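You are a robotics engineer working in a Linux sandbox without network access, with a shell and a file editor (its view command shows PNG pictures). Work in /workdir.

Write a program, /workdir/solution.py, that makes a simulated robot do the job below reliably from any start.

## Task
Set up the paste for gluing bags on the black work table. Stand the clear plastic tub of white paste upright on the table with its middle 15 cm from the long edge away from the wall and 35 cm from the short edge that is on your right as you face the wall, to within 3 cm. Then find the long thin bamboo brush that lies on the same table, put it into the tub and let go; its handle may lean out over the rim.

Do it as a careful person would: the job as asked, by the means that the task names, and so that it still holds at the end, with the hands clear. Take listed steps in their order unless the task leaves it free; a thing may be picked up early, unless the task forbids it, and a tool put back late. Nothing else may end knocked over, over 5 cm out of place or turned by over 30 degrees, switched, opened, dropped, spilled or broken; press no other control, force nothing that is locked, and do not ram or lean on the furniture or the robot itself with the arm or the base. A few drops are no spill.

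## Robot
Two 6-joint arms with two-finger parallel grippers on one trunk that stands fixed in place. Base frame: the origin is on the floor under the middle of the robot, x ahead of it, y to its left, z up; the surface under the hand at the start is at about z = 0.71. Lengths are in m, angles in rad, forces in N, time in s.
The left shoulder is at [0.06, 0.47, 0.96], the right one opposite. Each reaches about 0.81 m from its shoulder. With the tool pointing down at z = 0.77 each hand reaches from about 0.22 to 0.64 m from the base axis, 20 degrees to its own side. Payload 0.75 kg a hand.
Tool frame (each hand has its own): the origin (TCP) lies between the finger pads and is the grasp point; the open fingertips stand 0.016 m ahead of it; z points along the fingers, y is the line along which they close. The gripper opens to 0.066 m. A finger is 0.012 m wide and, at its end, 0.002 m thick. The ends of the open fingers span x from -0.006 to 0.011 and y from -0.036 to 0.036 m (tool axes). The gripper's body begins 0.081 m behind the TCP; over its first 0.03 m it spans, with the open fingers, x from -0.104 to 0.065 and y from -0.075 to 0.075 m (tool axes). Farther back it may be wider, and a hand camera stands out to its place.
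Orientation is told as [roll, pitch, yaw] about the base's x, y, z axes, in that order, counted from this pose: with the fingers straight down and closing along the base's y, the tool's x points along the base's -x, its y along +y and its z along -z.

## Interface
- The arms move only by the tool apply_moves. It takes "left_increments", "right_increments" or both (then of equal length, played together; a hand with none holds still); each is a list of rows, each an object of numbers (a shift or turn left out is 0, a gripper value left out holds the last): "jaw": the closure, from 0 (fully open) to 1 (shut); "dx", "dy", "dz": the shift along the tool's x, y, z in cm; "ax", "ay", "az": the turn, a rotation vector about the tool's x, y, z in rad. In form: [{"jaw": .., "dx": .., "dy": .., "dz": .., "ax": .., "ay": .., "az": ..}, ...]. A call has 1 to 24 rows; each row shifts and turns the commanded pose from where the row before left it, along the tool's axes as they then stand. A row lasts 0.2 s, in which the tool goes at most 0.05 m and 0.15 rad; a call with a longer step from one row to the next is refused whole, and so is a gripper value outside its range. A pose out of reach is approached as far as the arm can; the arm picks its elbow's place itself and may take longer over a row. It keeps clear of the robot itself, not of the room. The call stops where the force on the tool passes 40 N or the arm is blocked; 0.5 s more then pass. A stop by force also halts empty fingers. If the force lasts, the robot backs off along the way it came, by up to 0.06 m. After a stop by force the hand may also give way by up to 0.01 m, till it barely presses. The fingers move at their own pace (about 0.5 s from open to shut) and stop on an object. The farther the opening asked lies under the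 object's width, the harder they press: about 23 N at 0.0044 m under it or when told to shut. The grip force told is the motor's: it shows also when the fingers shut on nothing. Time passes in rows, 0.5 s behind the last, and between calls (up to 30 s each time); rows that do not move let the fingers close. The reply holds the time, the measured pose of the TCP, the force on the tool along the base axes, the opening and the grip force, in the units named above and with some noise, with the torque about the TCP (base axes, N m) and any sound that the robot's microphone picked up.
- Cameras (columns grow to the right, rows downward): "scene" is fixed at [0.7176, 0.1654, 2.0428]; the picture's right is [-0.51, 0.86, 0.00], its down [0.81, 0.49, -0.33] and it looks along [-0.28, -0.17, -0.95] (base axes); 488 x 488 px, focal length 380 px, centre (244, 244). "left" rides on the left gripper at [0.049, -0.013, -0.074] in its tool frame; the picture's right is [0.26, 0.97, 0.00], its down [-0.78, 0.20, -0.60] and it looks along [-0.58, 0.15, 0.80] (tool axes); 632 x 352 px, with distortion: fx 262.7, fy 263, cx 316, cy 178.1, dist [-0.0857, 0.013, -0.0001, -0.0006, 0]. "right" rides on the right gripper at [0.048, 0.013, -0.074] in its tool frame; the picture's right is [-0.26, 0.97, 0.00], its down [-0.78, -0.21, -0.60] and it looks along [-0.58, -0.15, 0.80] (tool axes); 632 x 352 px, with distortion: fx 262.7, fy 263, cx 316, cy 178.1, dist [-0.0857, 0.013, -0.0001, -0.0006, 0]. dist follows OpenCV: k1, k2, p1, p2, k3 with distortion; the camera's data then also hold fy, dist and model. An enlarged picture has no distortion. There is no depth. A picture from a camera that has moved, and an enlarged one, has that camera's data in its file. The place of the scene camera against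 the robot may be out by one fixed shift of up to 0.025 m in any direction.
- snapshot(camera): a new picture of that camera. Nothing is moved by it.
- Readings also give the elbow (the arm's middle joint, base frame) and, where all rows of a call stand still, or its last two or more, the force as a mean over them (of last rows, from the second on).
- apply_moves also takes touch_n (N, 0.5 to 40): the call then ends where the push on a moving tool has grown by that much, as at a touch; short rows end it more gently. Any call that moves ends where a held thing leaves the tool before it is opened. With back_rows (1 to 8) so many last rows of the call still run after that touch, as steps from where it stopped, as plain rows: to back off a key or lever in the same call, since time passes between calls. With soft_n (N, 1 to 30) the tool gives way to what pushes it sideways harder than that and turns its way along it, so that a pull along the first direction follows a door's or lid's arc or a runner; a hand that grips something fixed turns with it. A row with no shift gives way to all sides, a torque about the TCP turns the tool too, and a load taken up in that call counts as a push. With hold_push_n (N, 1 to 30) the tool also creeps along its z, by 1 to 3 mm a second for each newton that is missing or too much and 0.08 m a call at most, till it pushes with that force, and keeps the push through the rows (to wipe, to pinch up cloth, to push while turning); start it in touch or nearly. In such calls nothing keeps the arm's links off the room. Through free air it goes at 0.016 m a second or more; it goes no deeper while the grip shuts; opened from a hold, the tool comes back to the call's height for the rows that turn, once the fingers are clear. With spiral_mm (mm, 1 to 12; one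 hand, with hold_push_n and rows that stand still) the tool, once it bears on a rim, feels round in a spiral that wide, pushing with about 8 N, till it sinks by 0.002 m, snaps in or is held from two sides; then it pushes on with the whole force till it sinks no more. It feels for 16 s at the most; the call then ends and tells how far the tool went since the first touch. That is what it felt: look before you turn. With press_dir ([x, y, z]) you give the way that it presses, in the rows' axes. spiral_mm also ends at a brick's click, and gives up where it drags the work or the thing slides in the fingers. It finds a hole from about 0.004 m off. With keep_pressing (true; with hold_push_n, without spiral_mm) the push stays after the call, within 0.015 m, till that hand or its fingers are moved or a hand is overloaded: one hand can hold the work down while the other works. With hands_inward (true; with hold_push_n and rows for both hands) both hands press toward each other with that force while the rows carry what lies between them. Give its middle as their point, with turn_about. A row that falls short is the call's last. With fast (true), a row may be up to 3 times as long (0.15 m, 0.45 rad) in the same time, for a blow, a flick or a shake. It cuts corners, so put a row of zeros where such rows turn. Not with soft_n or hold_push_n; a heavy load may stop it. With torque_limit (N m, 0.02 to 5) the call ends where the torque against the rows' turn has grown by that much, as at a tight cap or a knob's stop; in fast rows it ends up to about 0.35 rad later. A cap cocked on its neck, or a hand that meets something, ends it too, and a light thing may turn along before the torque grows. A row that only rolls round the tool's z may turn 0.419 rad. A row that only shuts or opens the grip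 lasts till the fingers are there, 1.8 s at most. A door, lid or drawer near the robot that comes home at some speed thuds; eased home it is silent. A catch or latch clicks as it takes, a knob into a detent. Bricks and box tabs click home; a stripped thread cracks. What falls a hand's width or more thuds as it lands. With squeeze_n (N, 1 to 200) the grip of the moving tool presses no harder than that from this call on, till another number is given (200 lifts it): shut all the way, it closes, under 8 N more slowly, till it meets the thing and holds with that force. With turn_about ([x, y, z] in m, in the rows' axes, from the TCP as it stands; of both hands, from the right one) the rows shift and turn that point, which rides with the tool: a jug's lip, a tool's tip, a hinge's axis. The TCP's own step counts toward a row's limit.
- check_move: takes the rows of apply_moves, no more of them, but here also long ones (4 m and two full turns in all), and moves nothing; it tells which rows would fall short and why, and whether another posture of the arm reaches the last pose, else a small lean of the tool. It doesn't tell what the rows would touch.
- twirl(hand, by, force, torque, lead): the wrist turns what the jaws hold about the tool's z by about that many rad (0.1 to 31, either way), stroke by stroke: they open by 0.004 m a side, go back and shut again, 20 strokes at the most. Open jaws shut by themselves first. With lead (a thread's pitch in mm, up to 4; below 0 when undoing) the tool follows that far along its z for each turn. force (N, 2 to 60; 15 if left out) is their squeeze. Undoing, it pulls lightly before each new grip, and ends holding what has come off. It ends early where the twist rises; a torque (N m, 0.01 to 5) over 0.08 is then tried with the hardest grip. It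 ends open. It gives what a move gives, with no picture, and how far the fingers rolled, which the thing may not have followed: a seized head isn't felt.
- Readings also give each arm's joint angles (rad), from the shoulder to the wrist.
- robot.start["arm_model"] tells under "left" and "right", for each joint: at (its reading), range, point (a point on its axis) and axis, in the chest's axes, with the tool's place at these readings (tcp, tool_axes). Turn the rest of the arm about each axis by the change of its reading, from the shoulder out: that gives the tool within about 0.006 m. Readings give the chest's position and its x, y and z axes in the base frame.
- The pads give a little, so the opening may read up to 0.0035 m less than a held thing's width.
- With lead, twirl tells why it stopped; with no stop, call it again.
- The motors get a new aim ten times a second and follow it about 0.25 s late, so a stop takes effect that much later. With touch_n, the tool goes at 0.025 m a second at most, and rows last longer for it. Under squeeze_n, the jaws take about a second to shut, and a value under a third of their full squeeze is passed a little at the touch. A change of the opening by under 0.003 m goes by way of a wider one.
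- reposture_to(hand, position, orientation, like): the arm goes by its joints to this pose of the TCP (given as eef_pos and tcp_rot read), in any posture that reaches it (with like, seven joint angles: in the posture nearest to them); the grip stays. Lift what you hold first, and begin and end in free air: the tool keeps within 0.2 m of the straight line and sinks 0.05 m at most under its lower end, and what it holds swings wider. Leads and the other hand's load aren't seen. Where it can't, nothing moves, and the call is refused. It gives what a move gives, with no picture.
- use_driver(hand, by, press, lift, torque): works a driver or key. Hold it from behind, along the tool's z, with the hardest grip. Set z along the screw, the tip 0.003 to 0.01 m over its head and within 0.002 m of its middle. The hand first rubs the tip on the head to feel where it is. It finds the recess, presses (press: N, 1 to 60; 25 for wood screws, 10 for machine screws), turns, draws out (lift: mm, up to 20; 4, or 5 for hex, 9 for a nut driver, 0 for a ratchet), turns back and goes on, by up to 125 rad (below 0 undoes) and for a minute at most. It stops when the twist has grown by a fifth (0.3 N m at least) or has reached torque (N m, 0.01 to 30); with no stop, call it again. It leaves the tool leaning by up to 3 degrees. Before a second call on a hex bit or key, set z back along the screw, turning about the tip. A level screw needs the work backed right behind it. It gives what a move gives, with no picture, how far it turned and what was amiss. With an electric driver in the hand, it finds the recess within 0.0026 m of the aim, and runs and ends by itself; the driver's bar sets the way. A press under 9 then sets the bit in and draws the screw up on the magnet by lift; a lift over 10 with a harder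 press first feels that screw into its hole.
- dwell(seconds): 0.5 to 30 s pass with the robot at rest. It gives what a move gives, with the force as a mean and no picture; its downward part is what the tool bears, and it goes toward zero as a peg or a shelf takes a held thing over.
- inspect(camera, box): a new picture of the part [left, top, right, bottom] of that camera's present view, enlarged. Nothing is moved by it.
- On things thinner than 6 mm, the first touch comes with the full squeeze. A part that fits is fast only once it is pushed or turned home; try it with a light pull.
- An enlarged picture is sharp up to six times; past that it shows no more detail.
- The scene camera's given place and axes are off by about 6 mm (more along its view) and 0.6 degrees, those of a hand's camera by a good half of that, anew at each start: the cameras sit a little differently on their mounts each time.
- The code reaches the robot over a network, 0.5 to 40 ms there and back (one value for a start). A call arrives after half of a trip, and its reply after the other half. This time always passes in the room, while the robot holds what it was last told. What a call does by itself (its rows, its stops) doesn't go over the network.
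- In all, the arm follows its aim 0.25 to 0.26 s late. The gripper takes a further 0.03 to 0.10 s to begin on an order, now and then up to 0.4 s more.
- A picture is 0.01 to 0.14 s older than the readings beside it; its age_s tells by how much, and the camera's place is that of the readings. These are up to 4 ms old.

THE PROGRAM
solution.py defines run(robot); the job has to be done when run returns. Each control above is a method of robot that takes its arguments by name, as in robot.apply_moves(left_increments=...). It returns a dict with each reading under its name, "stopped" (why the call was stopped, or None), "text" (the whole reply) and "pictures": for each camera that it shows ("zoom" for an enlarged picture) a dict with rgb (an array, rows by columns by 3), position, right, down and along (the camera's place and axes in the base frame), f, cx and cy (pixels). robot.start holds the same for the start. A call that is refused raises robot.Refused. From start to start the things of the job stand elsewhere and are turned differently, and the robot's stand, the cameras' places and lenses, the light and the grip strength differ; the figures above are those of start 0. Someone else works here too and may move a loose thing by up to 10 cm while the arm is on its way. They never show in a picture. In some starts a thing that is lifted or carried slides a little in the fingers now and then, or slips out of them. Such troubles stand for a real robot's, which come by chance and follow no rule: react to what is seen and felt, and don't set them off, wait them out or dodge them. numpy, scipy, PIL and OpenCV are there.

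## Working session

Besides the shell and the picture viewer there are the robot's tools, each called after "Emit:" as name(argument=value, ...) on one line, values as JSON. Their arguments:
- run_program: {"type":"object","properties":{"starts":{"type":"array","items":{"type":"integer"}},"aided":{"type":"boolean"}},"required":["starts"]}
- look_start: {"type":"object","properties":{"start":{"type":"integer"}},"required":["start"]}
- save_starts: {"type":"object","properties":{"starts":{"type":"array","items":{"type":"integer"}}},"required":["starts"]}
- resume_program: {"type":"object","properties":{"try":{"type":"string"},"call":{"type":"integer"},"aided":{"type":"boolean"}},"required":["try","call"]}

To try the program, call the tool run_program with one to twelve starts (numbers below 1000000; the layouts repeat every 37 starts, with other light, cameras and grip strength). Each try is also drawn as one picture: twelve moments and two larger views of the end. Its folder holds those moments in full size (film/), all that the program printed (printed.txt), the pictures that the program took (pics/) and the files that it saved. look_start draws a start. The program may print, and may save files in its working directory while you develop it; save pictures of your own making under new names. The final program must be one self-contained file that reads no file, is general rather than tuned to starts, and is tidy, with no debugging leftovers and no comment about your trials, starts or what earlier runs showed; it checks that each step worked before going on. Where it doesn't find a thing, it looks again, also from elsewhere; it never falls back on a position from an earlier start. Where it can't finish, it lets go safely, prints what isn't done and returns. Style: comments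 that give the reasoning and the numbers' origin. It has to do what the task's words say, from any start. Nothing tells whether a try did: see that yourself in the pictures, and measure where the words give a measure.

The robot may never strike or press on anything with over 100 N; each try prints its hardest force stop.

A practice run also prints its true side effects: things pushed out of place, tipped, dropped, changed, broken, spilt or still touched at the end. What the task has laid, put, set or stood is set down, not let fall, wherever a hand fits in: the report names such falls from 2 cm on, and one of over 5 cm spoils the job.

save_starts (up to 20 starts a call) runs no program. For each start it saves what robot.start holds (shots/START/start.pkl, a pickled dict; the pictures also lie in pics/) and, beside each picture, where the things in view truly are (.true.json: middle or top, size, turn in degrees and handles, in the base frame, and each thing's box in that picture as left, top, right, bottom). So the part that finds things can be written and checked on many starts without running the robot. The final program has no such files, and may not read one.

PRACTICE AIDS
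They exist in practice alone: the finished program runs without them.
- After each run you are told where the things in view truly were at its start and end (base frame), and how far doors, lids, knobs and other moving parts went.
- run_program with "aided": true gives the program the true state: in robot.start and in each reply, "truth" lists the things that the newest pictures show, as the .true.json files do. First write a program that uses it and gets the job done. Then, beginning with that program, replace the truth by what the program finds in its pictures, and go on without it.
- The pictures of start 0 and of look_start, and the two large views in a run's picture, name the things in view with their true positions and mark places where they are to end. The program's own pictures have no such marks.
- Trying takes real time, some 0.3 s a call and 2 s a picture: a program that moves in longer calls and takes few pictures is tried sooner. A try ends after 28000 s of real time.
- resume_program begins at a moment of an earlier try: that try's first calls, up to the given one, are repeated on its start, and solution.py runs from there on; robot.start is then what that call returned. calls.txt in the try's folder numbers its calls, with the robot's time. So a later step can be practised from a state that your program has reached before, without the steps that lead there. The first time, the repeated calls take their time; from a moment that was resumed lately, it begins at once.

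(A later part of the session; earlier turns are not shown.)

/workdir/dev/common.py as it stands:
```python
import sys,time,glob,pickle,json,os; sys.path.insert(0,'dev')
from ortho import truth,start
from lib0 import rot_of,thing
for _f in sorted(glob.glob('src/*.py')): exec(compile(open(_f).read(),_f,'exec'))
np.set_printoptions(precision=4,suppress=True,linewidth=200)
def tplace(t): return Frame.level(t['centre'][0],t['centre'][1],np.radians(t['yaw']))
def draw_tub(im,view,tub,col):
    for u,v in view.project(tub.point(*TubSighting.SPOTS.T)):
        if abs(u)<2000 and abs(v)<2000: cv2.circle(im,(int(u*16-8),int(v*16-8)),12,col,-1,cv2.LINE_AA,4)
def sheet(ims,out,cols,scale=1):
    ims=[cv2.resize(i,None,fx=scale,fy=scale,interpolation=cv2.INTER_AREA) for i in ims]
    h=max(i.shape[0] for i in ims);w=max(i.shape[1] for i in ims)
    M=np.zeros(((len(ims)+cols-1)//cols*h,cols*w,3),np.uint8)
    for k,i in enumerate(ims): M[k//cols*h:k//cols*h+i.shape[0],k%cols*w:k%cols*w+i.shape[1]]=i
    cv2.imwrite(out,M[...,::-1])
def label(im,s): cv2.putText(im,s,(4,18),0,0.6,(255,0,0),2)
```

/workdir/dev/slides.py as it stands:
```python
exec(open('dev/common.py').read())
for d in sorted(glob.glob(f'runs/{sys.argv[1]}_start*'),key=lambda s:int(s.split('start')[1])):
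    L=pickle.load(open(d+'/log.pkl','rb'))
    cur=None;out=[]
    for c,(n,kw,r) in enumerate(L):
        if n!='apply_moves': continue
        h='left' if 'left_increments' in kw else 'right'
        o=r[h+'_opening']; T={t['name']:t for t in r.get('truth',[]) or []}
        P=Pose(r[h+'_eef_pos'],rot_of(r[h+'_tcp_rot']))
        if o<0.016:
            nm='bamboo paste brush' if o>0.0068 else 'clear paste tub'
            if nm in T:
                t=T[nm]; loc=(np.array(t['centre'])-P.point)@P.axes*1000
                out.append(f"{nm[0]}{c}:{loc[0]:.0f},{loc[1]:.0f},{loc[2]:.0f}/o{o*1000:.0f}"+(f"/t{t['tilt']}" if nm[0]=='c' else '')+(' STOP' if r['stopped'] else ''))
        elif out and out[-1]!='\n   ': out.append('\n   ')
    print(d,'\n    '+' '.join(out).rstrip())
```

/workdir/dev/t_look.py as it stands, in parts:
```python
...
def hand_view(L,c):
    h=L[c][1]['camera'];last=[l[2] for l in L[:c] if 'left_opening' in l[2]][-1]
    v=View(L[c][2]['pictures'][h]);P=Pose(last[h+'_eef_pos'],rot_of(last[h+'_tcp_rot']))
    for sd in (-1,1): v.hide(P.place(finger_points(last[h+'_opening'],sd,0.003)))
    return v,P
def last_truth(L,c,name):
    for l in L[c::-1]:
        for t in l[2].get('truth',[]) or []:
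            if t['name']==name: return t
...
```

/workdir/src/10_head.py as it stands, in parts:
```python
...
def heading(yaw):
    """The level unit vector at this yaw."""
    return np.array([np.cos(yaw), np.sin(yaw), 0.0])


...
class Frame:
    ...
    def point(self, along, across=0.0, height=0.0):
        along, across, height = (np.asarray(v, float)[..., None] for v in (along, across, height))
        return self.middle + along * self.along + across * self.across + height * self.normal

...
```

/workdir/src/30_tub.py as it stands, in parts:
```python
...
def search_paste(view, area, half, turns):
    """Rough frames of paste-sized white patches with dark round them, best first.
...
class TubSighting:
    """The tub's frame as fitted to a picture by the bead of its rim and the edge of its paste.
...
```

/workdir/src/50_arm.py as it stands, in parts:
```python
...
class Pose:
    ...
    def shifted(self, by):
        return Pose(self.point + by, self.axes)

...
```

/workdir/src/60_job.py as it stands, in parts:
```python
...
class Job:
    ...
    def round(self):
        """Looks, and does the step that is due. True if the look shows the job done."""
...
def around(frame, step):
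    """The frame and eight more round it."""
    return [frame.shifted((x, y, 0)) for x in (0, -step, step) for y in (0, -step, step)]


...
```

Emit:
run_program(starts=[1,3,5,10,13,14,15,16,17,18,19,20], aided=true)

```text
start 1: the program ran to its end; ended at 95 s after 79 calls; force stops 0; side effects: none; picture: runs/009_start1/film.png
truly, at the start (base frame, m): clear paste tub middle [0.457, 0.073, 0.745], turned -90.0 degrees; black work table top [0.66, 0.2, 0.71], turned -90.0 degrees; bamboo paste brush middle [0.431, -0.185, 0.715], turned -5.0 degrees
truly, at the end (base frame, m): clear paste tub middle [0.443, -0.05, 0.745], turned -91.0 degrees; black work table top [0.66, 0.2, 0.71], turned -90.0 degrees; bamboo paste brush middle [0.445, -0.099, 0.766], turned 91.0 degrees
#0 start | T [0.457, 0.073, 0.745] y-90 t0 z0.71 | B [0.431, -0.185, 0.715] y-5 t0 z0.709
Done: the tub stands 3 mm from its place, with the brush in it.

start 3: the program ran to its end; ended at 71 s after 57 calls; force stops 0; side effects: none; picture: runs/009_start3/film.png
truly, at the start (base frame, m): clear paste tub middle [0.327, 0.095, 0.745], turned -90.0 degrees; black work table top [0.61, 0.15, 0.71], turned -90.0 degrees; bamboo paste brush middle [0.556, -0.231, 0.715], turned 111.0 degrees; yellow card former middle [0.598, 0.142, 0.711], turned 0.0 degrees; unfinished paper bag middle [0.598, 0.015, 0.712], its own corners [[0.594, -0.05, 0.716], [0.602, -0.05, 0.716], [0.703, 0.15, 0.711], [0.493, 0.15, 0.711]], 85% lying open
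truly, at the end (base frame, m): clear paste tub middle [0.394, -0.098, 0.745], turned -91.0 degrees; black work table top [0.61, 0.15, 0.71], turned -90.0 degrees; bamboo paste brush middle [0.383, -0.147, 0.766], turned 87.0 degrees
#0 start | T [0.327, 0.095, 0.745] y-90 t0 z0.71 | B [0.556, -0.231, 0.715] y111 t0 z0.709
Done: the tub stands 6 mm from its place, with the brush in it.

start 5: the program ran to its end; ended at 109 s after 87 calls; force stops 0; side effects: none; picture: runs/009_start5/film.png
truly, at the start (base frame, m): clear paste tub middle [0.357, 0.107, 0.745], turned -90.0 degrees; black work table top [0.61, 0.2, 0.71], turned -90.0 degrees; bamboo paste brush middle [0.482, -0.285, 0.715], turned 25.0 degrees; unfinished paper bag middle [0.598, 0.065, 0.712], its own corners [[0.594, 0.0, 0.716], [0.602, 0.0, 0.716], [0.703, 0.2, 0.711], [0.493, 0.2, 0.711]], 85% lying open; yellow card former middle [0.598, 0.192, 0.711], turned 0.0 degrees
truly, at the end (base frame, m): clear paste tub middle [0.391, -0.05, 0.745], turned -91.0 degrees; black work table top [0.61, 0.2, 0.71], turned -90.0 degrees; bamboo paste brush middle [0.385, -0.1, 0.766], turned 88.0 degrees
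#0 start | T [0.357, 0.107, 0.745] y-90 t0 z0.71 | B [0.482, -0.285, 0.715] y25 t0 z0.709
Looking again: the right arm stopped: stopped in row 3 (right hand): the held thing left the tool; the command
Done: the tub stands 1 mm from its place, with the brush in it.

start 10: the program ran to its end; ended at 100 s after 79 calls; force stops 0; side effects: none; picture: runs/009_start10/film.png
truly, at the start (base frame, m): clear paste tub middle [0.583, 0.2, 0.745], turned -135.0 degrees; black work table top [0.749, -0.042, 0.71], turned -135.0 degrees; bamboo paste brush middle [0.311, -0.195, 0.715], turned 134.0 degrees
truly, at the end (base frame, m): clear paste tub middle [0.425, -0.068, 0.745], turned -134.0 degrees; black work table top [0.749, -0.042, 0.71], turned -135.0 degrees; bamboo paste brush middle [0.394, -0.106, 0.766], turned 47.0 degrees
#0 start | T [0.583, 0.2, 0.745] y-135 t0 z0.71 | B [0.311, -0.195, 0.715] y134 t0 z0.709
Looking again: the right arm stopped: stopped in row 9 (right hand): the held thing left the tool; the command
Done: the tub stands 10 mm from its place, with the brush in it.

start 13: the program ran to its end; ended at 73 s after 55 calls; force stops 0; side effects: none; picture: runs/009_start13/film.png
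truly, at the start (base frame, m): clear paste tub middle [0.351, 0.258, 0.745], turned -90.0 degrees; black work table top [0.609, 0.15, 0.71], turned -90.0 degrees; bamboo paste brush middle [0.538, -0.396, 0.715], turned -23.0 degrees; yellow card former middle [0.598, 0.143, 0.711], turned 0.0 degrees; unfinished paper bag middle [0.598, 0.015, 0.712], its own corners [[0.594, -0.05, 0.716], [0.602, -0.05, 0.716], [0.703, 0.15, 0.711], [0.493, 0.15, 0.711]], 85% lying open
truly, at the end (base frame, m): clear paste tub middle [0.391, -0.103, 0.745], turned -91.0 degrees; black work table top [0.609, 0.15, 0.71], turned -90.0 degrees; bamboo paste brush middle [0.391, -0.153, 0.766], turned 89.0 degrees
#0 start | T [0.351, 0.258, 0.745] y-90 t0 z0.71 | B [0.538, -0.396, 0.715] y-23 t0 z0.709
Done: the tub stands 5 mm from its place, with the brush in it.

start 14: the program ran to its end; ended at 70 s after 61 calls; force stops 0; side effects: none; picture: runs/009_start14/film.png
truly, at the start (base frame, m): clear paste tub middle [0.387, 0.078, 0.745], turned -90.0 degrees; black work table top [0.61, 0.15, 0.71], turned -90.0 degrees; bamboo paste brush middle [0.488, -0.401, 0.715], turned 24.0 degrees
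truly, at the end (base frame, m): clear paste tub middle [0.389, -0.096, 0.745], turned -90.0 degrees; black work table top [0.61, 0.15, 0.71], turned -90.0 degrees; bamboo paste brush middle [0.38, -0.146, 0.766], turned 90.0 degrees
#0 start | T [0.387, 0.078, 0.745] y-90 t0 z0.71 | B [0.488, -0.401, 0.715] y24 t0 z0.709
Done: the tub stands 4 mm from its place, with the brush in it.

start 15: the program ran to its end; ended at 72 s after 55 calls; force stops 0; side effects: none; picture: runs/009_start15/film.png
truly, at the start (base frame, m): clear paste tub middle [0.468, 0.025, 0.745], turned -90.0 degrees; black work table top [0.66, 0.15, 0.71], turned -90.0 degrees; bamboo paste brush middle [0.551, -0.363, 0.715], turned -180.0 degrees; unfinished paper bag middle [0.648, 0.015, 0.712], its own corners [[0.644, -0.05, 0.716], [0.652, -0.05, 0.716], [0.753, 0.15, 0.711], [0.543, 0.15, 0.711]], 85% lying open; yellow card former middle [0.648, 0.143, 0.711], turned 0.0 degrees
truly, at the end (base frame, m): clear paste tub middle [0.442, -0.095, 0.745], turned -90.0 degrees; black work table top [0.66, 0.15, 0.71], turned -90.0 degrees; bamboo paste brush middle [0.433, -0.045, 0.766], turned -88.0 degrees
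#0 start | T [0.468, 0.025, 0.745] y-90 t0 z0.71 | B [0.551, -0.363, 0.715] y-180 t0 z0.709
Done: the tub stands 6 mm from its place, with the brush in it.

start 16: the program ran to its end; ended at 70 s after 56 calls; force stops 0; side effects: none; picture: runs/009_start16/film.png
truly, at the start (base frame, m): clear paste tub middle [0.385, 0.263, 0.745], turned -90.0 degrees; black work table top [0.66, 0.15, 0.71], turned -90.0 degrees; bamboo paste brush middle [0.443, -0.353, 0.715], turned -175.0 degrees; unfinished paper bag middle [0.648, 0.015, 0.712], its own corners [[0.644, -0.05, 0.716], [0.652, -0.05, 0.716], [0.753, 0.15, 0.711], [0.543, 0.15, 0.711]], 85% lying open
truly, at the end (base frame, m): clear paste tub middle [0.449, -0.098, 0.745], turned -90.0 degrees; black work table top [0.66, 0.15, 0.71], turned -90.0 degrees; bamboo paste brush middle [0.445, -0.048, 0.766], turned -87.0 degrees
#0 start | T [0.385, 0.263, 0.745] y-90 t0 z0.71 | B [0.443, -0.353, 0.715] y-175 t0 z0.709
Done: the tub stands 8 mm from its place, with the brush in it.

start 17: the program ran to its end; ended at 67 s after 54 calls; force stops 0; side effects: none; picture: runs/009_start17/film.png
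truly, at the start (base frame, m): clear paste tub middle [0.376, 0.117, 0.745], turned -90.0 degrees; black work table top [0.609, 0.15, 0.71], turned -90.0 degrees; bamboo paste brush middle [0.574, -0.266, 0.715], turned 113.0 degrees; unfinished paper bag middle [0.598, 0.015, 0.712], its own corners [[0.594, -0.05, 0.716], [0.602, -0.05, 0.716], [0.703, 0.15, 0.711], [0.493, 0.15, 0.711]], 85% lying open; yellow card former middle [0.598, 0.143, 0.711], turned 0.0 degrees
truly, at the end (base frame, m): clear paste tub middle [0.387, -0.102, 0.745], turned -90.0 degrees; black work table top [0.609, 0.15, 0.71], turned -90.0 degrees; bamboo paste brush middle [0.379, -0.152, 0.766], turned 89.0 degrees
#0 start | T [0.376, 0.117, 0.745] y-90 t0 z0.71 | B [0.574, -0.266, 0.715] y113 t0 z0.709
Done: the tub stands 6 mm from its place, with the brush in it.

start 18: the program ran to its end; ended at 76 s after 58 calls; force stops 0; side effects: none; picture: runs/009_start18/film.png
truly, at the start (base frame, m): clear paste tub middle [0.303, 0.118, 0.745], turned -90.0 degrees; black work table top [0.61, 0.15, 0.71], turned -90.0 degrees; bamboo paste brush middle [0.564, -0.298, 0.715], turned -76.0 degrees; yellow card former middle [0.598, 0.142, 0.711], turned 0.0 degrees; unfinished paper bag middle [0.598, 0.015, 0.712], its own corners [[0.594, -0.05, 0.716], [0.602, -0.05, 0.716], [0.703, 0.15, 0.711], [0.493, 0.15, 0.711]], 85% lying open
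truly, at the end (base frame, m): clear paste tub middle [0.396, -0.101, 0.745], turned -91.0 degrees; black work table top [0.61, 0.15, 0.71], turned -90.0 degrees; bamboo paste brush middle [0.389, -0.151, 0.767], turned 89.0 degrees
#0 start | T [0.303, 0.118, 0.745] y-90 t0 z0.71 | B [0.564, -0.298, 0.715] y-76 t0 z0.709
Done: the tub stands 6 mm from its place, with the brush in it.

start 19: the program ran to its end; ended at 83 s after 66 calls; force stops 0; side effects: none; picture: runs/009_start19/film.png
truly, at the start (base frame, m): clear paste tub middle [0.387, 0.194, 0.745], turned -90.0 degrees; black work table top [0.66, 0.15, 0.71], turned -90.0 degrees; bamboo paste brush middle [0.509, -0.402, 0.715], turned -176.0 degrees; yellow card former middle [0.648, 0.142, 0.711], turned 0.0 degrees
truly, at the end (base frame, m): clear paste tub middle [0.44, -0.107, 0.745], turned -90.0 degrees; black work table top [0.66, 0.15, 0.71], turned -90.0 degrees; bamboo paste brush middle [0.436, -0.058, 0.766], turned -89.0 degrees
#0 start | T [0.387, 0.194, 0.745] y-90 t0 z0.71 | B [0.509, -0.402, 0.715] y-176 t0 z0.709
Looking again: the brush isn't where it was.
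Done: the tub stands 8 mm from its place, with the brush in it.

start 20: the program ran to its end; ended at 82 s after 64 calls; force stops 0; side effects: none; picture: runs/009_start20/film.png
truly, at the start (base frame, m): clear paste tub middle [0.361, 0.039, 0.745], turned -90.0 degrees; black work table top [0.609, 0.1, 0.71], turned -90.0 degrees; bamboo paste brush middle [0.391, -0.414, 0.715], turned -32.0 degrees; unfinished paper bag middle [0.598, -0.035, 0.712], its own corners [[0.594, -0.1, 0.716], [0.602, -0.1, 0.716], [0.703, 0.1, 0.711], [0.493, 0.1, 0.711]], 85% lying open; yellow card former middle [0.598, 0.093, 0.711], turned 0.0 degrees
truly, at the end (base frame, m): clear paste tub middle [0.39, -0.144, 0.745], turned -90.0 degrees; black work table top [0.609, 0.1, 0.71], turned -90.0 degrees; bamboo paste brush middle [0.387, -0.194, 0.766], turned 89.0 degrees
#0 start | T [0.361, 0.039, 0.745] y-90 t0 z0.71 | B [0.391, -0.414, 0.715] y-32 t0 z0.709
Done: the tub stands 14 mm from its place, with the brush in it.
```

```bash
cd /workdir && for s in 5 10; do echo "== $s"; grep -B6 -A32 "Looking again" runs/009_start$s/trace.txt | cut -c1-250; done; python3 dev/slides.py 009 | grep -v "^    c" | cut -c1-220
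```

```text
== 5
#50 apply t=62.0 r [0.4251, -0.2669, 0.8729] o=0.0067 F=[13.9, 8.3, -3.8] | B [0.432, -0.265, 0.873] y3 t7 z0.851
#51 apply t=63.9 r [0.43, -0.2642, 0.7594] o=0.0067 F=[2.9, 1.1, 5.8] | B [0.437, -0.262, 0.76] y2 t9 z0.733
#52 apply t=64.6 r [0.4295, -0.2644, 0.7577] o=0.0067 F=[-0.3, 0.0, 5.8] | B [0.436, -0.262, 0.758] y2 t9 z0.732
#53 apply t=65.7 r [0.4249, -0.2693, 0.7316] o=0.0067 F=[-6.3, -4.4, 7.8] | B [0.432, -0.267, 0.732] y2 t7 z0.71
#54 apply t=66.5 r [0.4253, -0.2692, 0.7281] o=0.0067 F=[-9.8, -6.9, 8.3] | B [0.432, -0.266, 0.728] y2 t6 z0.71
#55 apply t=67.8 r [0.4256, -0.2694, 0.728] o=0.0298 F=[0.1, -0.7, -0.3] | B [0.434, -0.267, 0.715] y2 t0 z0.709
Looking again: the right arm stopped: stopped in row 3 (right hand): the held thing left the tool; the commanded pose is now the measured one.
#56 apply t=70.2 r [0.4114, -0.2703, 0.8687] o=0.0298 F=[0.2, 1.2, -8.9]
#57 apply t=72.6 r [0.1213, -0.2227, 1.014] o=0.0658 F=[1.3, 3.1, -8.2]
#58 snaps scene
#59 inspe
#60 inspe
    survey tub [ 0.3839 -0.0585  0.71  ] -90 off [0. 1.] brush (array([ 0.4263, -0.276 ,  0.7157]), 3, 0)
#61 check every row is in reach
#62 apply t=77.1 r [0.3113, -0.2775, 0.8427] o=0.0658 F=[-9.6, -4.6, 3.2]
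#63 snaps right
    see_brush [0. 1. 0.] yaw -2.3 tilt [ 0.  -0.3] at [ 0.4263 -0.2746  0.7157]
#64 apply t=79.4 r [0.4309, -0.2709, 0.7756] o=0.0338 F=[-10.1, -4.8, 5.1]
#65 snaps right
    see_brush [-1.  5.  0.] yaw 0.2 tilt [ 0.  -0.3] at [ 0.425  -0.2696  0.7157]
#66 apply t=80.6 r [0.4361, -0.2694, 0.7423] o=0.0338 F=[-9.7, -5.4, 6.8]
#67 apply t=81.3 r [0.4382, -0.2716, 0.7372] o=0.0338 F=[-9.0, -5.6, 7.4]
#68 snaps right
    see_brush [ 3. -0.  0.] yaw 0.1 tilt [ 0.  -0.3] at [ 0.4288 -0.2698  0.7157]
#69 apply t=83.9 r [0.4402, -0.27, 0.729] o=0.0338 F=[-7.9, -4.2, 6.1] push
#70 apply t=84.8 r [0.4413, -0.2704, 0.7288] o=0.0197 F=[-10.8, -6.8, 5.5]
#71 apply t=86.2 r [0.441, -0.2706, 0.7273] o=0.0194 F=[-15.2, -8.0, 10.6] push
#72 apply t=87.1 r [0.4413, -0.2694, 0.727] o=0.0086 F=[-7.9, -1.6, 9.9] | B [0.434, -0.268, 0.715] y2 t0 z0.709
#73 apply t=89.4 r [0.4385, -0.2725, 0.8688] o=0.0086 F=[0.2, 0.3, -9.3] | B [0.431, -0.271, 0.857] y2 t2 z0.849
#74 apply t=92.8 r [0.3866, -0.0666, 0.8864] o=0.0086 F=[-14.9, -22.6, -2.7] | B [0.386, -0.077, 0.879] y91 t28 z0.813
#75 snaps right | B [0.386, -0.076, 0.879] y91 t28 z0.813
    see_tub [-8.  3.  3.] yaw -2.2 tilt [0.8 4.2] at [ 0.3813 -0.0647  0.7133]
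#76 apply t=95.3 r [0.3792, -0.1005, 0.8007] o=0.0086 F=[9.5, 16.3, -2.1] | B [0.379, -0.11, 0.793] y88 t29 z0.725
#77 snaps right
    see_tub [ 5. -3. -2.] yaw 1.8 tilt [2.2 5.7] at [ 0.3843 -0.0595  0.7112]
#78 apply t=96.5 r [0.3795, -0.1008, 0.8005] o=0.0093 F=[5.1, 9.5, -2.9]
#79 apply t=97.4 r [0.3856, -0.1066, 0.7862] o=0.0093 F=[5.2, 7.8, 1.0] | B [0.386, -0.116, 0.779] y88 t30 z0.711
#80 apply t=98.2 r [0.385, -0.1069, 0.7842] o=0.0094 F=[-1.9, -2.8, 4.8] | B [0.385, -0.116, 0.777] y87 t29 z0.711
#81 apply t=99.4 r [0.384, -0.1082, 0.7764] o=0.0094 F=[-9.0, -14.8, 6.0] | T [0.391, -0.05, 0.745] y-91 t0 z0.709 | B [0.384, -0.117, 0.771] y88 t26 z0.71
== 10
#45 snaps right
    see_tub [ 11. -10.   1.] yaw -0.6 tilt [ 1.2 -0.7] at [ 0.4363 -0.0721  0.7111]
#46 apply t=58.4 r [0.4074, -0.102, 0.7887] o=0.0084 F=[25.0, 26.7, -6.1] | B [0.388, -0.118, 0.782] y46 t23 z0.727
#47 snaps right
#48 apply t=60.6 r [0.4053, -0.1044, 0.8855] o=0.0084 F=[-0.1, -0.7, -8.6] | B [0.387, -0.122, 0.879] y47 t23 z0.823
#49 apply t=62.9 r [0.3592, -0.1849, 0.8848] o=0.0 F=[-12.2, -10.3, 0.1] STOP stopped in row 9 (right hand): the held thing left the tool; the commanded pose is now the measured one [stopped in row 9 (right hand): the held thing left the tool; the co
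Looking again: the right arm stopped: stopped in row 9 (right hand): the held thing left the tool; the commanded pose is now the measured one.
#50 apply t=66.0 r [0.1238, -0.2152, 1.016] o=0.066 F=[2.7, 9.5, -1.5] | B [0.305, -0.208, 0.715] y104 t0 z0.709
#51 snaps scene
#52 inspe
#53 inspe
    survey tub [ 0.4222 -0.073   0.71  ] -134 off [ 1. 10.] brush (array([ 0.3049, -0.2171,  0.7157]), 105, 0)
#54 check every row is in reach
#55 apply t=71.9 r [0.3302, -0.322, 0.8362] o=0.066 F=[-11.0, -5.1, 2.8]
#56 snaps right
    see_brush [ 4. -1.  0.] yaw 1.6 tilt [0.8 0.2] at [ 0.3049 -0.213   0.7157]
#57 apply t=73.9 r [0.3053, -0.2169, 0.7693] o=0.034 F=[-7.7, -7.7, 7.2]
#58 snaps right
    see_brush [9. 1. 0.] yaw 0.5 tilt [0.8 0.2] at [ 0.3015 -0.2046  0.7157]
#59 apply t=75.1 r [0.3024, -0.2062, 0.7405] o=0.034 F=[-7.1, -7.6, 7.1]
#60 apply t=75.8 r [0.3017, -0.2055, 0.7373] o=0.034 F=[-7.2, -6.9, 8.1]
#61 snaps right
    see_brush [15. -1.  0.] yaw 0.1 tilt [0.8 0.2] at [ 0.3004 -0.1987  0.7157]
#62 apply t=78.4 r [0.3015, -0.2033, 0.7287] o=0.034 F=[-7.4, -6.4, 8.4] push
#63 apply t=79.3 r [0.302, -0.2025, 0.7285] o=0.02 F=[-9.3, -7.8, 6.4]
#64 apply t=80.6 r [0.3014, -0.202, 0.726] o=0.02 F=[-7.7, -7.0, 8.4] push
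#65 apply t=81.5 r [0.302, -0.2007, 0.7261] o=0.0086 F=[-2.4, -2.8, 6.6] | B [0.308, -0.206, 0.716] y104 t2 z0.71
#66 apply t=83.8 r [0.2978, -0.2049, 0.8756] o=0.0086 F=[-1.3, 0.0, -10.8] | B [0.3, -0.207, 0.866] y105 t1 z0.859
#67 apply t=86.5 r [0.4138, -0.078, 0.8887] o=0.0085 F=[-17.1, -20.8, -2.6] | B [0.405, -0.085, 0.88] y48 t28 z0.815
#68 snaps right | B [0.405, -0.084, 0.88] y48 t28 z0.815
    see_tub [ 4. -9.  1.] yaw 0.0 tilt [1.5 0.3] at [ 0.4317 -0.0725  0.7114]
#69 apply t=89.0 r [0.4068, -0.098, 0.8092] o=0.0085 F=[5.9, 6.3, 2.5] | B [0.398, -0.105, 0.801] y47 t29 z0.733
#70 snaps right
    see_tub [ 1.  3. -1.] yaw 1.5 tilt [ 1.8 -0.6] at [ 0.4306 -0.07    0.7107]
#71 apply t=90.7 r [0.4071, -0.0991, 0.8085] o=0.0094 F=[3.0, 2.9, 1.7] | B [0.398, -0.106, 0.8] y47 t29 z0.732
#72 apply t=91.8 r [0.3998, -0.1044, 0.7848] o=0.0095 F=[3.1, 2.9, 5.0] | B [0.391, -0.111, 0.776] y47 t28 z0.711
#73 apply t=92.5 r [0.397, -0.1059, 0.7773] o=0.0095 F=[4.8, 4.4, 6.6] | B [0.388, -0.113, 0.769] y47 t24 z0.711
#74 apply t=93.4 r [0.3965, -0.1053, 0.776] o=0.0305 F=[3.5, 3.8, 4.5] | B [0.394, -0.106, 0.766] y47 t23 z0.711
#75 apply t=95.3 r [0.3997, -0.101, 0.8539] o=0.0305 F=[-0.6, -0.9, -8.6]
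runs/009_start1 
    b18:4,-5,13/o9 b19:5,-3,12/o9 b20:7,-3,13/o9 b21:6,-4,14/o9 b22:6,-4,13/o9 b23:6,-4,14/o9 b24:6,-4,13/o10 
    b65:26,-8,13/o9 b66:27,-5,13/o8 b67:29,1,9/o8 b69:29,1,10/o8 b71:29,2,9/o9 b72:30,2,9/o9 b73:29,2,5/o9
runs/009_start3 
    b42:11,1,11/o9 b43:11,0,10/o9 b44:10,-0,9/o9 b46:10,0,9/o9 b48:10,-0,10/o9 b49:10,0,5/o10 c50:-55,-9,0/o6/t0 c51:-54,-9,1/o6/t0
runs/009_start5 
    b41:4,1,11/o9 b42:5,0,10/o9 b43:4,1,10/o9 b45:4,0,11/o9 b47:3,1,10/o9 c48:-64,-2,3/o7/t0 STOP c49:-106,-7,95/o7/t0 c50:50,218,121/o7/t0 c51:41,214,11/o7/t0 c52:40,214,10/o7/t0 c53:31,219,-19/o7/t0 c54:30,219,-23/o7/t
    b72:9,1,11/o9 b73:9,2,11/o9 b74:8,0,10/o9 b76:6,0,10/o9 b78:6,1,10/o9 b79:6,0,10/o9 b80:6,1,10/o9 b81:6,0,8/o9
runs/009_start10 
    b42:11,0,9/o8 b43:11,0,11/o8 b44:20,2,15/o8 b46:21,3,16/o8 b48:21,1,16/o8 c49:-125,-94,114/o0/t0 STOP 
    b65:10,-4,7/o9 b66:6,-2,8/o9 b67:10,2,10/o8 b69:10,2,10/o8 b71:10,2,10/o9 b72:9,2,10/o10 b73:10,2,10/o10
runs/009_start13 
    b41:14,-3,11/o8 b42:15,-0,10/o8 b43:12,7,11/o8 b45:11,7,12/o8 b47:11,7,12/o9 b48:12,8,12/o10 b49:11,7,12/o10
runs/009_start14 
    b45:17,1,9/o9 b46:19,1,11/o8 b47:19,2,13/o8 b49:18,2,13/o8 b51:18,1,12/o9 b52:20,2,9/o10 c53:-51,-13,3/o6/t0 c54:-50,-13,3/o6/t0 c55:-50,-12,3/o6/t0
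runs/009_start15 
    b40:-13,-0,10/o8 b41:-13,-1,9/o8 b42:-11,0,11/o8 b44:-11,2,12/o8 b46:-12,1,12/o9 b47:-12,2,10/o9 b48:-13,2,10/o9 b49:-13,1,4/o9
runs/009_start16 
    b42:-12,-1,8/o8 b43:-12,-0,8/o8 b44:-12,-1,8/o8 b46:-13,-1,9/o8 b48:-13,-1,8/o9 b49:-13,-1,8/o9 b50:-13,-1,9/o9
runs/009_start17 
    b39:18,0,13/o9 b40:20,0,12/o9 b41:22,-5,9/o9 b43:22,-6,9/o9 b45:22,-6,9/o9 b46:21,-6,8/o9 b47:22,-6,8/o10 b48:21,-7,4/o10
runs/009_start18 
    b42:17,2,12/o8 b43:15,3,11/o8 b44:5,-1,12/o8 b46:4,-0,12/o8 b48:4,0,12/o10 b49:5,-0,8/o10 c50:-62,-7,-1/o6/t0 c51:-61,-6,0/o6/t0 c52:-60,-6,1/o6/t0
runs/009_start19 
    b52:-13,-0,9/o8 b53:-14,2,9/o8 b54:-18,-5,3/o8 b56:-15,-7,3/o8 b58:-15,-7,4/o9 b59:-15,-6,4/o9 b60:-15,-7,3/o9
runs/009_start20 
    b45:18,1,12/o8 b46:16,-0,17/o8 b47:14,-2,15/o8 b49:16,-2,16/o8 b51:15,-1,16/o9 b52:16,-2,14/o10 b53:18,-1,7/o10
```

View /workdir/runs/009_start5/film.png

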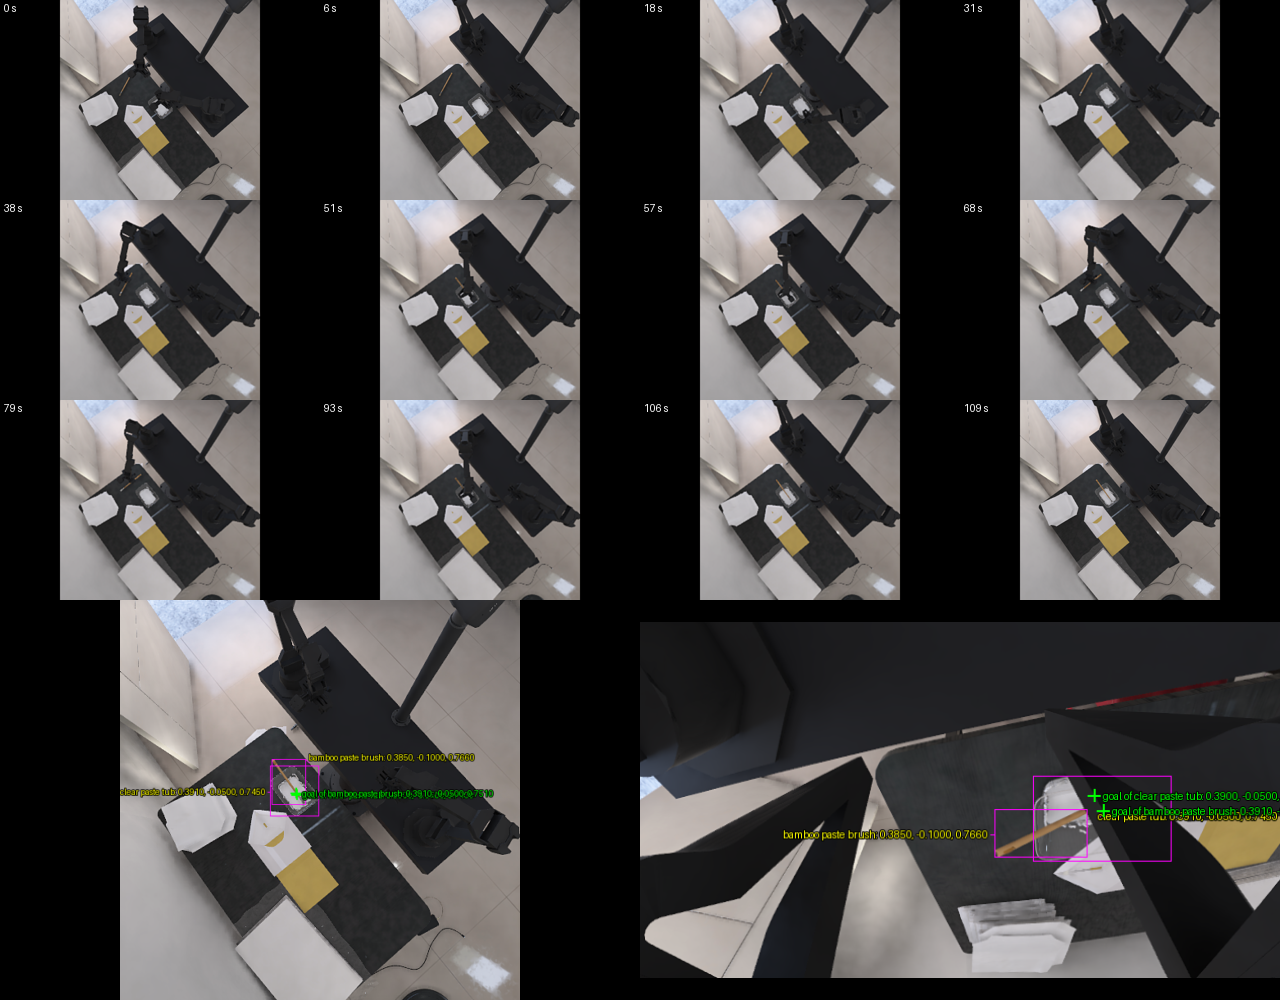

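```bash
cd /workdir && grep -A12 "^#43 " runs/009_start5/trace.txt | cut -c1-250;  grep -A22 "^#31 " runs/009_start10/trace.txt | cut -c1-200; grep -A10 "^#46 " runs/009_start3/trace.txt | cut -c1-200;  grep -A9 "^#46 " runs/009_start18/trace.txt | cut -c1-200; python3 dev/t_look.py 009_start10:45,47,70 009_start5:44,46 009_start3:47; python3 - <<'E'
import pickle
L=pickle.load(open('/workdir/runs/009_start10/log.pkl','rb'))
for c in (43,44,46,67,69): print(c,L[c][2]['right_joint angles'],L[c][2]['right_tcp_rot'],len(L[c][1]['right_increments']))
E
```

```text
#43 apply t=50.7 r [0.385, -0.0692, 0.8887] o=0.0086 F=[-14.8, -22.1, -2.7] | B [0.384, -0.076, 0.88] y91 t28 z0.813
#44 snaps right
    see_tub [ 2. -8.  4.] yaw -1.2 tilt [ 2.6 -1. ] at [ 0.3924 -0.0562  0.714 ]
#45 apply t=53.2 r [0.3926, -0.0887, 0.8126] o=0.0086 F=[4.0, 5.4, 2.8] | B [0.392, -0.096, 0.804] y91 t31 z0.732
#46 snaps right
    see_tub [-2.  2.  1.] yaw 0.4 tilt [1.9 0.6] at [ 0.3905 -0.0583  0.7146]
#47 apply t=54.9 r [0.393, -0.0892, 0.8123] o=0.0094 F=[-6.3, -8.2, 2.8]
#48 apply t=56.7 r [0.3877, -0.1084, 0.7705] o=0.0067 F=[-2.2, -2.4, 0.5] STOP stopped in row 3 (right hand): the held thing left the tool; the commanded pose is now the measured one [stopped in row 3 (right hand): the held thing left the tool; the c
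#49 apply t=58.4 r [0.3857, -0.1107, 0.8733] o=0.0067 F=[0.4, 0.0, -8.5] | B [0.385, -0.103, 0.869] y91 t24 z0.811
#50 apply t=62.0 r [0.4251, -0.2669, 0.8729] o=0.0067 F=[13.9, 8.3, -3.8] | B [0.432, -0.265, 0.873] y3 t7 z0.851
#51 apply t=63.9 r [0.43, -0.2642, 0.7594] o=0.0067 F=[2.9, 1.1, 5.8] | B [0.437, -0.262, 0.76] y2 t9 z0.733
#52 apply t=64.6 r [0.4295, -0.2644, 0.7577] o=0.0067 F=[-0.3, 0.0, 5.8] | B [0.436, -0.262, 0.758] y2 t9 z0.732
#53 apply t=65.7 r [0.4249, -0.2693, 0.7316] o=0.0067 F=[-6.3, -4.4, 7.8] | B [0.432, -0.267, 0.732] y2 t7 z0.71
#31 check every row is in reach
#32 apply t=40.3 r [0.3852, -0.2739, 0.8391] o=0.066 F=[-11.1, -6.8, 2.8]
#33 snaps right
    see_brush [-3.  6.  0.] yaw 1.7 tilt [0.6 0.6] at [ 0.3107 -0.2016  0.7157]
#34 apply t=42.6 r [0.3097, -0.1937, 0.778] o=0.034 F=[3.5, 2.2, 5.7]
#35 snaps right
    see_brush [ 4. -4.  0.] yaw 0.3 tilt [0.6 0.6] at [ 0.3107 -0.1958  0.7157]
#36 apply t=44.0 r [0.3023, -0.1933, 0.7408] o=0.034 F=[-2.9, -5.3, 7.6]
#37 apply t=44.7 r [0.3032, -0.1923, 0.7367] o=0.034 F=[-8.3, -9.7, 7.3]
#38 snaps right
    see_brush [ 9. -1.  0.] yaw 0.2 tilt [0.6 0.6] at [ 0.3083 -0.1918  0.7157]
#39 apply t=47.2 r [0.3019, -0.1909, 0.7284] o=0.034 F=[-5.6, -7.5, 7.3] push
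#40 apply t=48.1 r [0.3037, -0.1895, 0.7277] o=0.02 F=[-9.4, -9.6, 5.4]
#41 apply t=49.5 r [0.3041, -0.1883, 0.7262] o=0.02 F=[-2.9, -3.3, 6.9] push
#42 apply t=50.4 r [0.3039, -0.1882, 0.7259] o=0.0085 F=[-2.6, -4.0, 7.2] | B [0.311, -0.195, 0.715] y134 t1 z0.709
#43 apply t=52.7 r [0.2989, -0.1927, 0.8738] o=0.0085 F=[-1.1, -0.1, -10.2] | B [0.305, -0.199, 0.861] y136 t8 z0.837
#44 apply t=56.0 r [0.4075, -0.0904, 0.8879] o=0.0084 F=[-20.7, -23.6, -2.7] | B [0.39, -0.106, 0.88] y48 t20 z0.832
#45 snaps right
    see_tub [ 11. -10.   1.] yaw -0.6 tilt [ 1.2 -0.7] at [ 0.4363 -0.0721  0.7111]
#46 apply t=58.4 r [0.4074, -0.102, 0.7887] o=0.0084 F=[25.0, 26.7, -6.1] | B [0.388, -0.118, 0.782] y46 t23 z0.727
#47 snaps right
#48 apply t=60.6 r [0.4053, -0.1044, 0.8855] o=0.0084 F=[-0.1, -0.7, -8.6] | B [0.387, -0.122, 0.879] y47 t23 z0.823
#49 apply t=62.9 r [0.3592, -0.1849, 0.8848] o=0.0 F=[-12.2, -10.3, 0.1] STOP stopped in row 9 (right hand): the held thing left the tool; the commanded pose is now the measured one [stopped in row 9 
#46 apply t=57.7 r [0.3781, -0.1419, 0.8115] o=0.0086 F=[2.7, 4.4, 5.5] | B [0.378, -0.154, 0.806] y87 t27 z0.743
#47 snaps right
    see_tub [10. -4. -5.] yaw 1.3 tilt [1.9 4.8] at [ 0.3832 -0.1007  0.7025]
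#48 apply t=58.9 r [0.3778, -0.1423, 0.8102] o=0.0094 F=[3.8, 5.0, 5.3] | B [0.378, -0.155, 0.804] y87 t27 z0.741
#49 apply t=60.2 r [0.382, -0.1516, 0.7726] o=0.0097 F=[-11.2, -12.8, 9.3] | B [0.382, -0.163, 0.771] y87 t26 z0.71
#50 apply t=61.4 r [0.383, -0.1494, 0.7633] o=0.0062 F=[-10.7, -14.1, 8.3] | B [0.383, -0.159, 0.77] y87 t25 z0.711
#51 apply t=62.2 r [0.3831, -0.1486, 0.7639] o=0.0062 F=[-9.9, -14.3, 2.9] | B [0.383, -0.158, 0.771] y87 t25 z0.711
#52 apply t=63.9 r [0.3829, -0.149, 0.764] o=0.03 F=[-5.6, -7.4, 0.1] | B [0.383, -0.147, 0.766] y87 t23 z0.711
#53 apply t=65.6 r [0.3754, -0.1315, 0.8576] o=0.03 F=[-1.3, -3.0, -7.8]
#54 apply t=68.9 r [0.122, -0.2137, 1.0135] o=0.0659 F=[4.0, 12.6, 1.6]
#55 snaps scene
#46 apply t=60.3 r [0.3865, -0.1506, 0.8106] o=0.0084 F=[2.6, 3.9, 5.5] | B [0.387, -0.158, 0.8] y87 t27 z0.737
#47 snaps right
    see_tub [ 7. -6. -3.] yaw 0.2 tilt [0.8 1.8] at [ 0.3898 -0.1102  0.7043]
#48 apply t=62.1 r [0.3868, -0.1513, 0.8098] o=0.0095 F=[2.0, 4.0, 4.6] | B [0.387, -0.159, 0.8] y87 t27 z0.736
#49 apply t=63.4 r [0.3897, -0.1578, 0.776] o=0.0097 F=[-1.4, -0.5, 7.8] | B [0.39, -0.165, 0.77] y88 t25 z0.711
#50 apply t=64.4 r [0.3883, -0.1603, 0.7647] o=0.0059 F=[-10.8, -11.6, 6.9] | T [0.396, -0.102, 0.745] y-91 t0 z0.71 | B [0.388, -0.161, 0.77] y89 t48 z0.711
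#51 apply t=65.6 r [0.389, -0.1592, 0.7648] o=0.0062 F=[-9.4, -12.5, 2.9] | B [0.389, -0.16, 0.77] y89 t48 z0.711
#52 apply t=66.4 r [0.3887, -0.1587, 0.765] o=0.0062 F=[-5.4, -3.9, 1.0] | B [0.388, -0.159, 0.77] y89 t48 z0.711
#53 apply t=67.7 r [0.3889, -0.1587, 0.7648] o=0.03 F=[7.7, 7.9, -0.2] | T [0.396, -0.101, 0.745] y-91 t0 z0.71 | B [0.389, -0.151, 0.767] y89 t49 z0.711
#54 apply t=69.5 r [0.3884, -0.1457, 0.8579] o=0.03 F=[0.0, -1.2, -8.6]
009_start10 45 [13. -6.  2.] -0.6 [ 0.2 -1.5] 61 True [57, 57, 58, 60, 56, 28, 60, 61, 58]
009_start10 47 [ 4. -2.  0.] 1.6 [1.9 0.8] 39 False [36, 36, 39, 38, 36, 11, 38, 36, 38]
009_start10 70 [ 5. -2.  1.] 1.6 [ 1.6 -0.3] 43 True [42, 42, 43, 42, 29, 21, 43, 42, 29]
009_start5 44 [ 3. -9.  5.] -0.8 [ 1.2 -1.7] 55 True [52, 55, 30, 50, 53, 31, 53, 53, 32]
009_start5 46 [-2. -9.  5.] 0.1 [0.7 1.8] 40 True [39, 40, 18, 37, 38, 16, 39, 37, 17]
009_start3 47 [-6. -3. -6.] 0.9 [1.4 1.5] 48 True [48, 43, 45, 47, 47, 19, 44, 44, 19]
43 [0.775, 0.225, 0.0, 1.939, 0.18, 1.03, -1.721] [0.038, -0.157, 2.394] 9
44 [0.824, 0.944, 0.0, 0.661, 0.016, 1.857, 0.017] [0.01, 0.321, 0.81] 14
46 [0.813, 1.072, 0.0, 0.763, 0.002, 1.696, 0.017] [-0.007, 0.386, 0.794] 7
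67 [0.834, 0.813, 0.0, 0.881, 0.007, 1.592, 0.019] [0.003, 0.143, 0.814] 11
69 [0.827, 0.831, 0.0, 1.121, -0.017, 1.351, 0.017] [-0.019, 0.159, 0.811] 7
```

View /workdir/dev/m1.png

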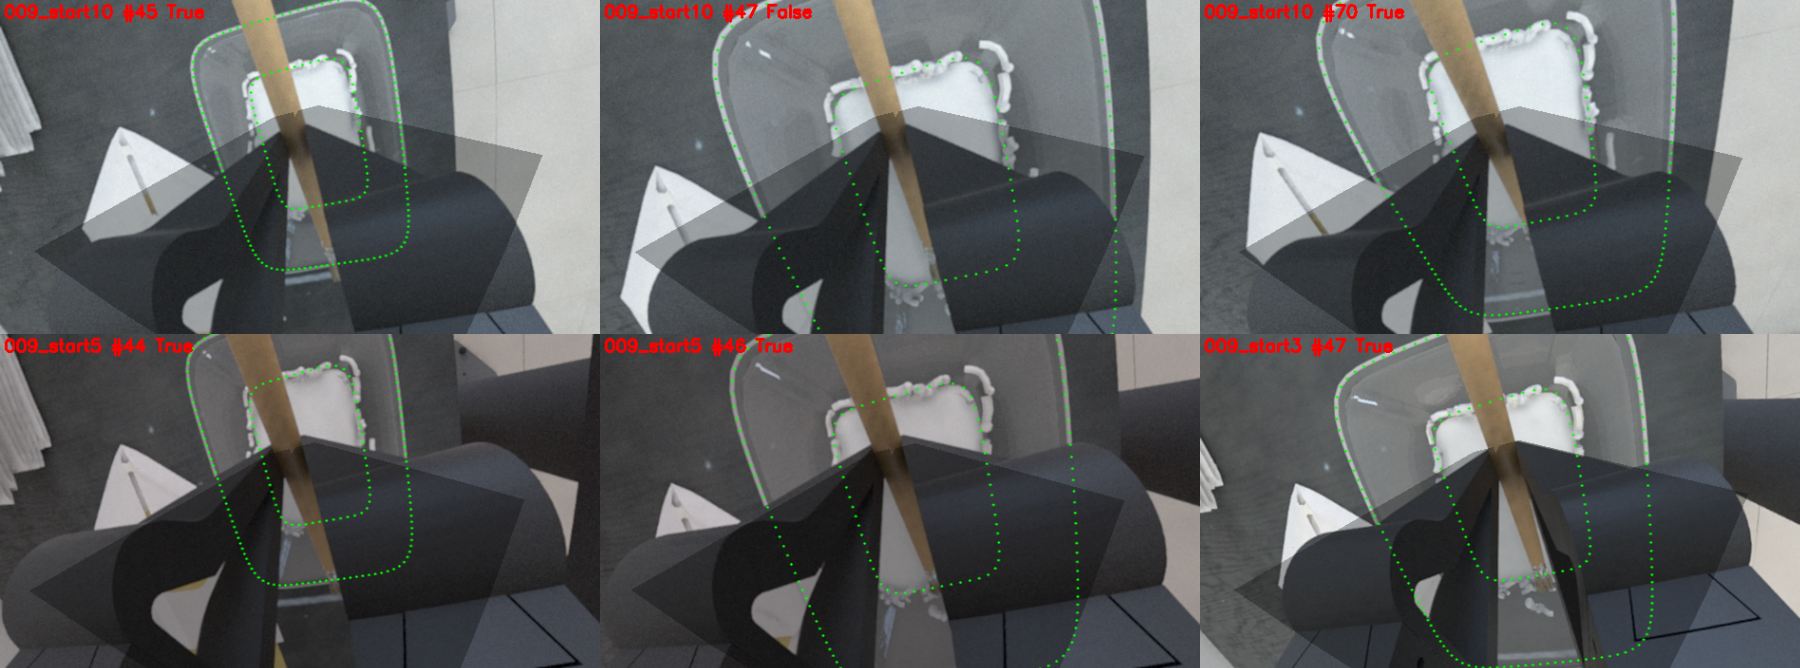

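```bash
cd /workdir && nproc && sed -i 's/        self.agrees = rim > 0.5 and edge > 0.3 .*/        self.shares = rim, edge\n&/' src/30_tub.py && cat > dev/t_agree.py <<'E'
import os; os.environ['OMP_NUM_THREADS']='1'; os.environ['OPENBLAS_NUM_THREADS']='1'
__name__='x'
exec(open('dev/t_look.py').read())
__name__='__main__'
cv2.setNumThreads(1)
from multiprocessing import Pool
def job(d):
    L=pickle.load(open(d+'/log.pkl','rb'));out=[];rng=np.random.default_rng(1)
    lines=open(d+'/trace.txt').read().splitlines()
    for k,l in enumerate(lines[:-1]):
        if ('snaps left' in l or 'snaps right' in l) and 'see_tub' in lines[k+1] or ('snaps right' in l and d.endswith('009_start10') and l.startswith('#47')):
            c=int(l.split()[0][1:]);v,P=hand_view(L,c);t=tplace(last_truth(L,c,'clear paste tub'))
            o=[x[2] for x in L[:c] if 'left_opening' in x[2]][-1][L[c][1]['camera']+'_opening']
            kind=('ins' if o<0.02 else 'grasp')+('_far' if P.point[2]>0.85 else '_mid' if P.point[2]>0.79 or o<0.02 else '_near')
            for m in range(3):
                g=t if m==0 else t.shifted(heading(rng.uniform(0,7))*rng.uniform(0.05,0.1))
                w=0.03
                R=search_paste(v,g,(w,w),np.radians(np.arange(-15,16,7.5)))+around(g,0.02)
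                S=[TubSighting(v,r,P.point) for r in R]
                out.append((d,c,kind,m,[(s.score,*s.shares,np.linalg.norm((s.tub.middle-g.middle)[:2]),np.linalg.norm((s.tub.middle-t.middle)[:2])) for s in S]))
    return out
with Pool(os.cpu_count()) as p: res=sum(p.map(job,sorted(glob.glob('runs/00[89]_start*'))),[])
pickle.dump(res,open('dev/agree.pkl','wb'))
E
sed -i 's/^def job/def job/' dev/t_agree.py; time python3 dev/t_agree.py
```

```text
2
real	1m46.781s
user	3m21.595s
sys	0m1.114s
```

```bash
cd /workdir && cat > dev/q.py <<'E'
import pickle,numpy as np,collections
res=pickle.load(open('dev/agree.pkl','rb'))
for kind in sorted({r[2] for r in res}):
    T=[max(r[4])[1:3] for r in res if r[2]==kind and r[3]==0]; T=np.array(T)
    print(kind,len(T),'rim pct',np.percentile(T[:,0],[0,5,25,50]).round(2),'edge',np.percentile(T[:,1],[0,5,25,50]).round(2))
rules={'old':lambda r,e:r>.5 and e>.3,'a':lambda r,e:r>.5 and r+e>.9,'b':lambda r,e:r>.5 and r+e>.8,'c':lambda r,e:r>.5 and r+e>1.0,'d':lambda r,e:r>.45 and (e>.3 or r>.75),'e':lambda r,e:r>.6 and r+e>.9}
for n,f in rules.items():
    st=collections.defaultdict(lambda:[0,0,0,0])
    for d,c,kind,m,S in res:
        A=[s for s in S if f(s[1],s[2])]
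        ok=bool(A) and max(A)[3]<0.03
        if m==0: st[kind][0]+=not ok; st[kind][1]+=1
        else: st[kind][2]+=ok and max(A)[4]>0.03; st[kind][3]+=1
    print(n,{k:f'FR {v[0]}/{v[1]} FA {v[2]}/{v[3]}' for k,v in sorted(st.items())})
E
python3 dev/q.py
```

```text
grasp_far 29 rim pct [0.67 0.72 0.81 0.96] edge [0.68 0.75 0.8  0.83]
grasp_mid 28 rim pct [0.87 1.   1.   1.  ] edge [0.75 0.76 0.84 0.87]
grasp_near 26 rim pct [0.62 0.76 1.   1.  ] edge [0.53 0.61 0.88 0.92]
ins_far 32 rim pct [0.9  0.9  0.97 1.  ] edge [0.29 0.4  0.5  0.68]
ins_mid 22 rim pct [0.   0.84 0.92 1.  ] edge [0.5  0.61 0.66 0.69]
old {'grasp_far': 'FR 0/29 FA 1/58', 'grasp_mid': 'FR 0/28 FA 0/56', 'grasp_near': 'FR 1/26 FA 0/52', 'ins_far': 'FR 0/32 FA 3/64', 'ins_mid': 'FR 1/22 FA 3/44'}
a {'grasp_far': 'FR 0/29 FA 2/58', 'grasp_mid': 'FR 0/28 FA 0/56', 'grasp_near': 'FR 1/26 FA 2/52', 'ins_far': 'FR 0/32 FA 1/64', 'ins_mid': 'FR 1/22 FA 4/44'}
b {'grasp_far': 'FR 0/29 FA 1/58', 'grasp_mid': 'FR 0/28 FA 0/56', 'grasp_near': 'FR 1/26 FA 2/52', 'ins_far': 'FR 0/32 FA 4/64', 'ins_mid': 'FR 1/22 FA 5/44'}
c {'grasp_far': 'FR 0/29 FA 1/58', 'grasp_mid': 'FR 0/28 FA 2/56', 'grasp_near': 'FR 1/26 FA 0/52', 'ins_far': 'FR 0/32 FA 0/64', 'ins_mid': 'FR 1/22 FA 3/44'}
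d {'grasp_far': 'FR 0/29 FA 2/58', 'grasp_mid': 'FR 0/28 FA 0/56', 'grasp_near': 'FR 1/26 FA 3/52', 'ins_far': 'FR 0/32 FA 4/64', 'ins_mid': 'FR 1/22 FA 4/44'}
e {'grasp_far': 'FR 0/29 FA 2/58', 'grasp_mid': 'FR 0/28 FA 1/56', 'grasp_near': 'FR 1/26 FA 2/52', 'ins_far': 'FR 0/32 FA 0/64', 'ins_mid': 'FR 1/22 FA 4/44'}
```

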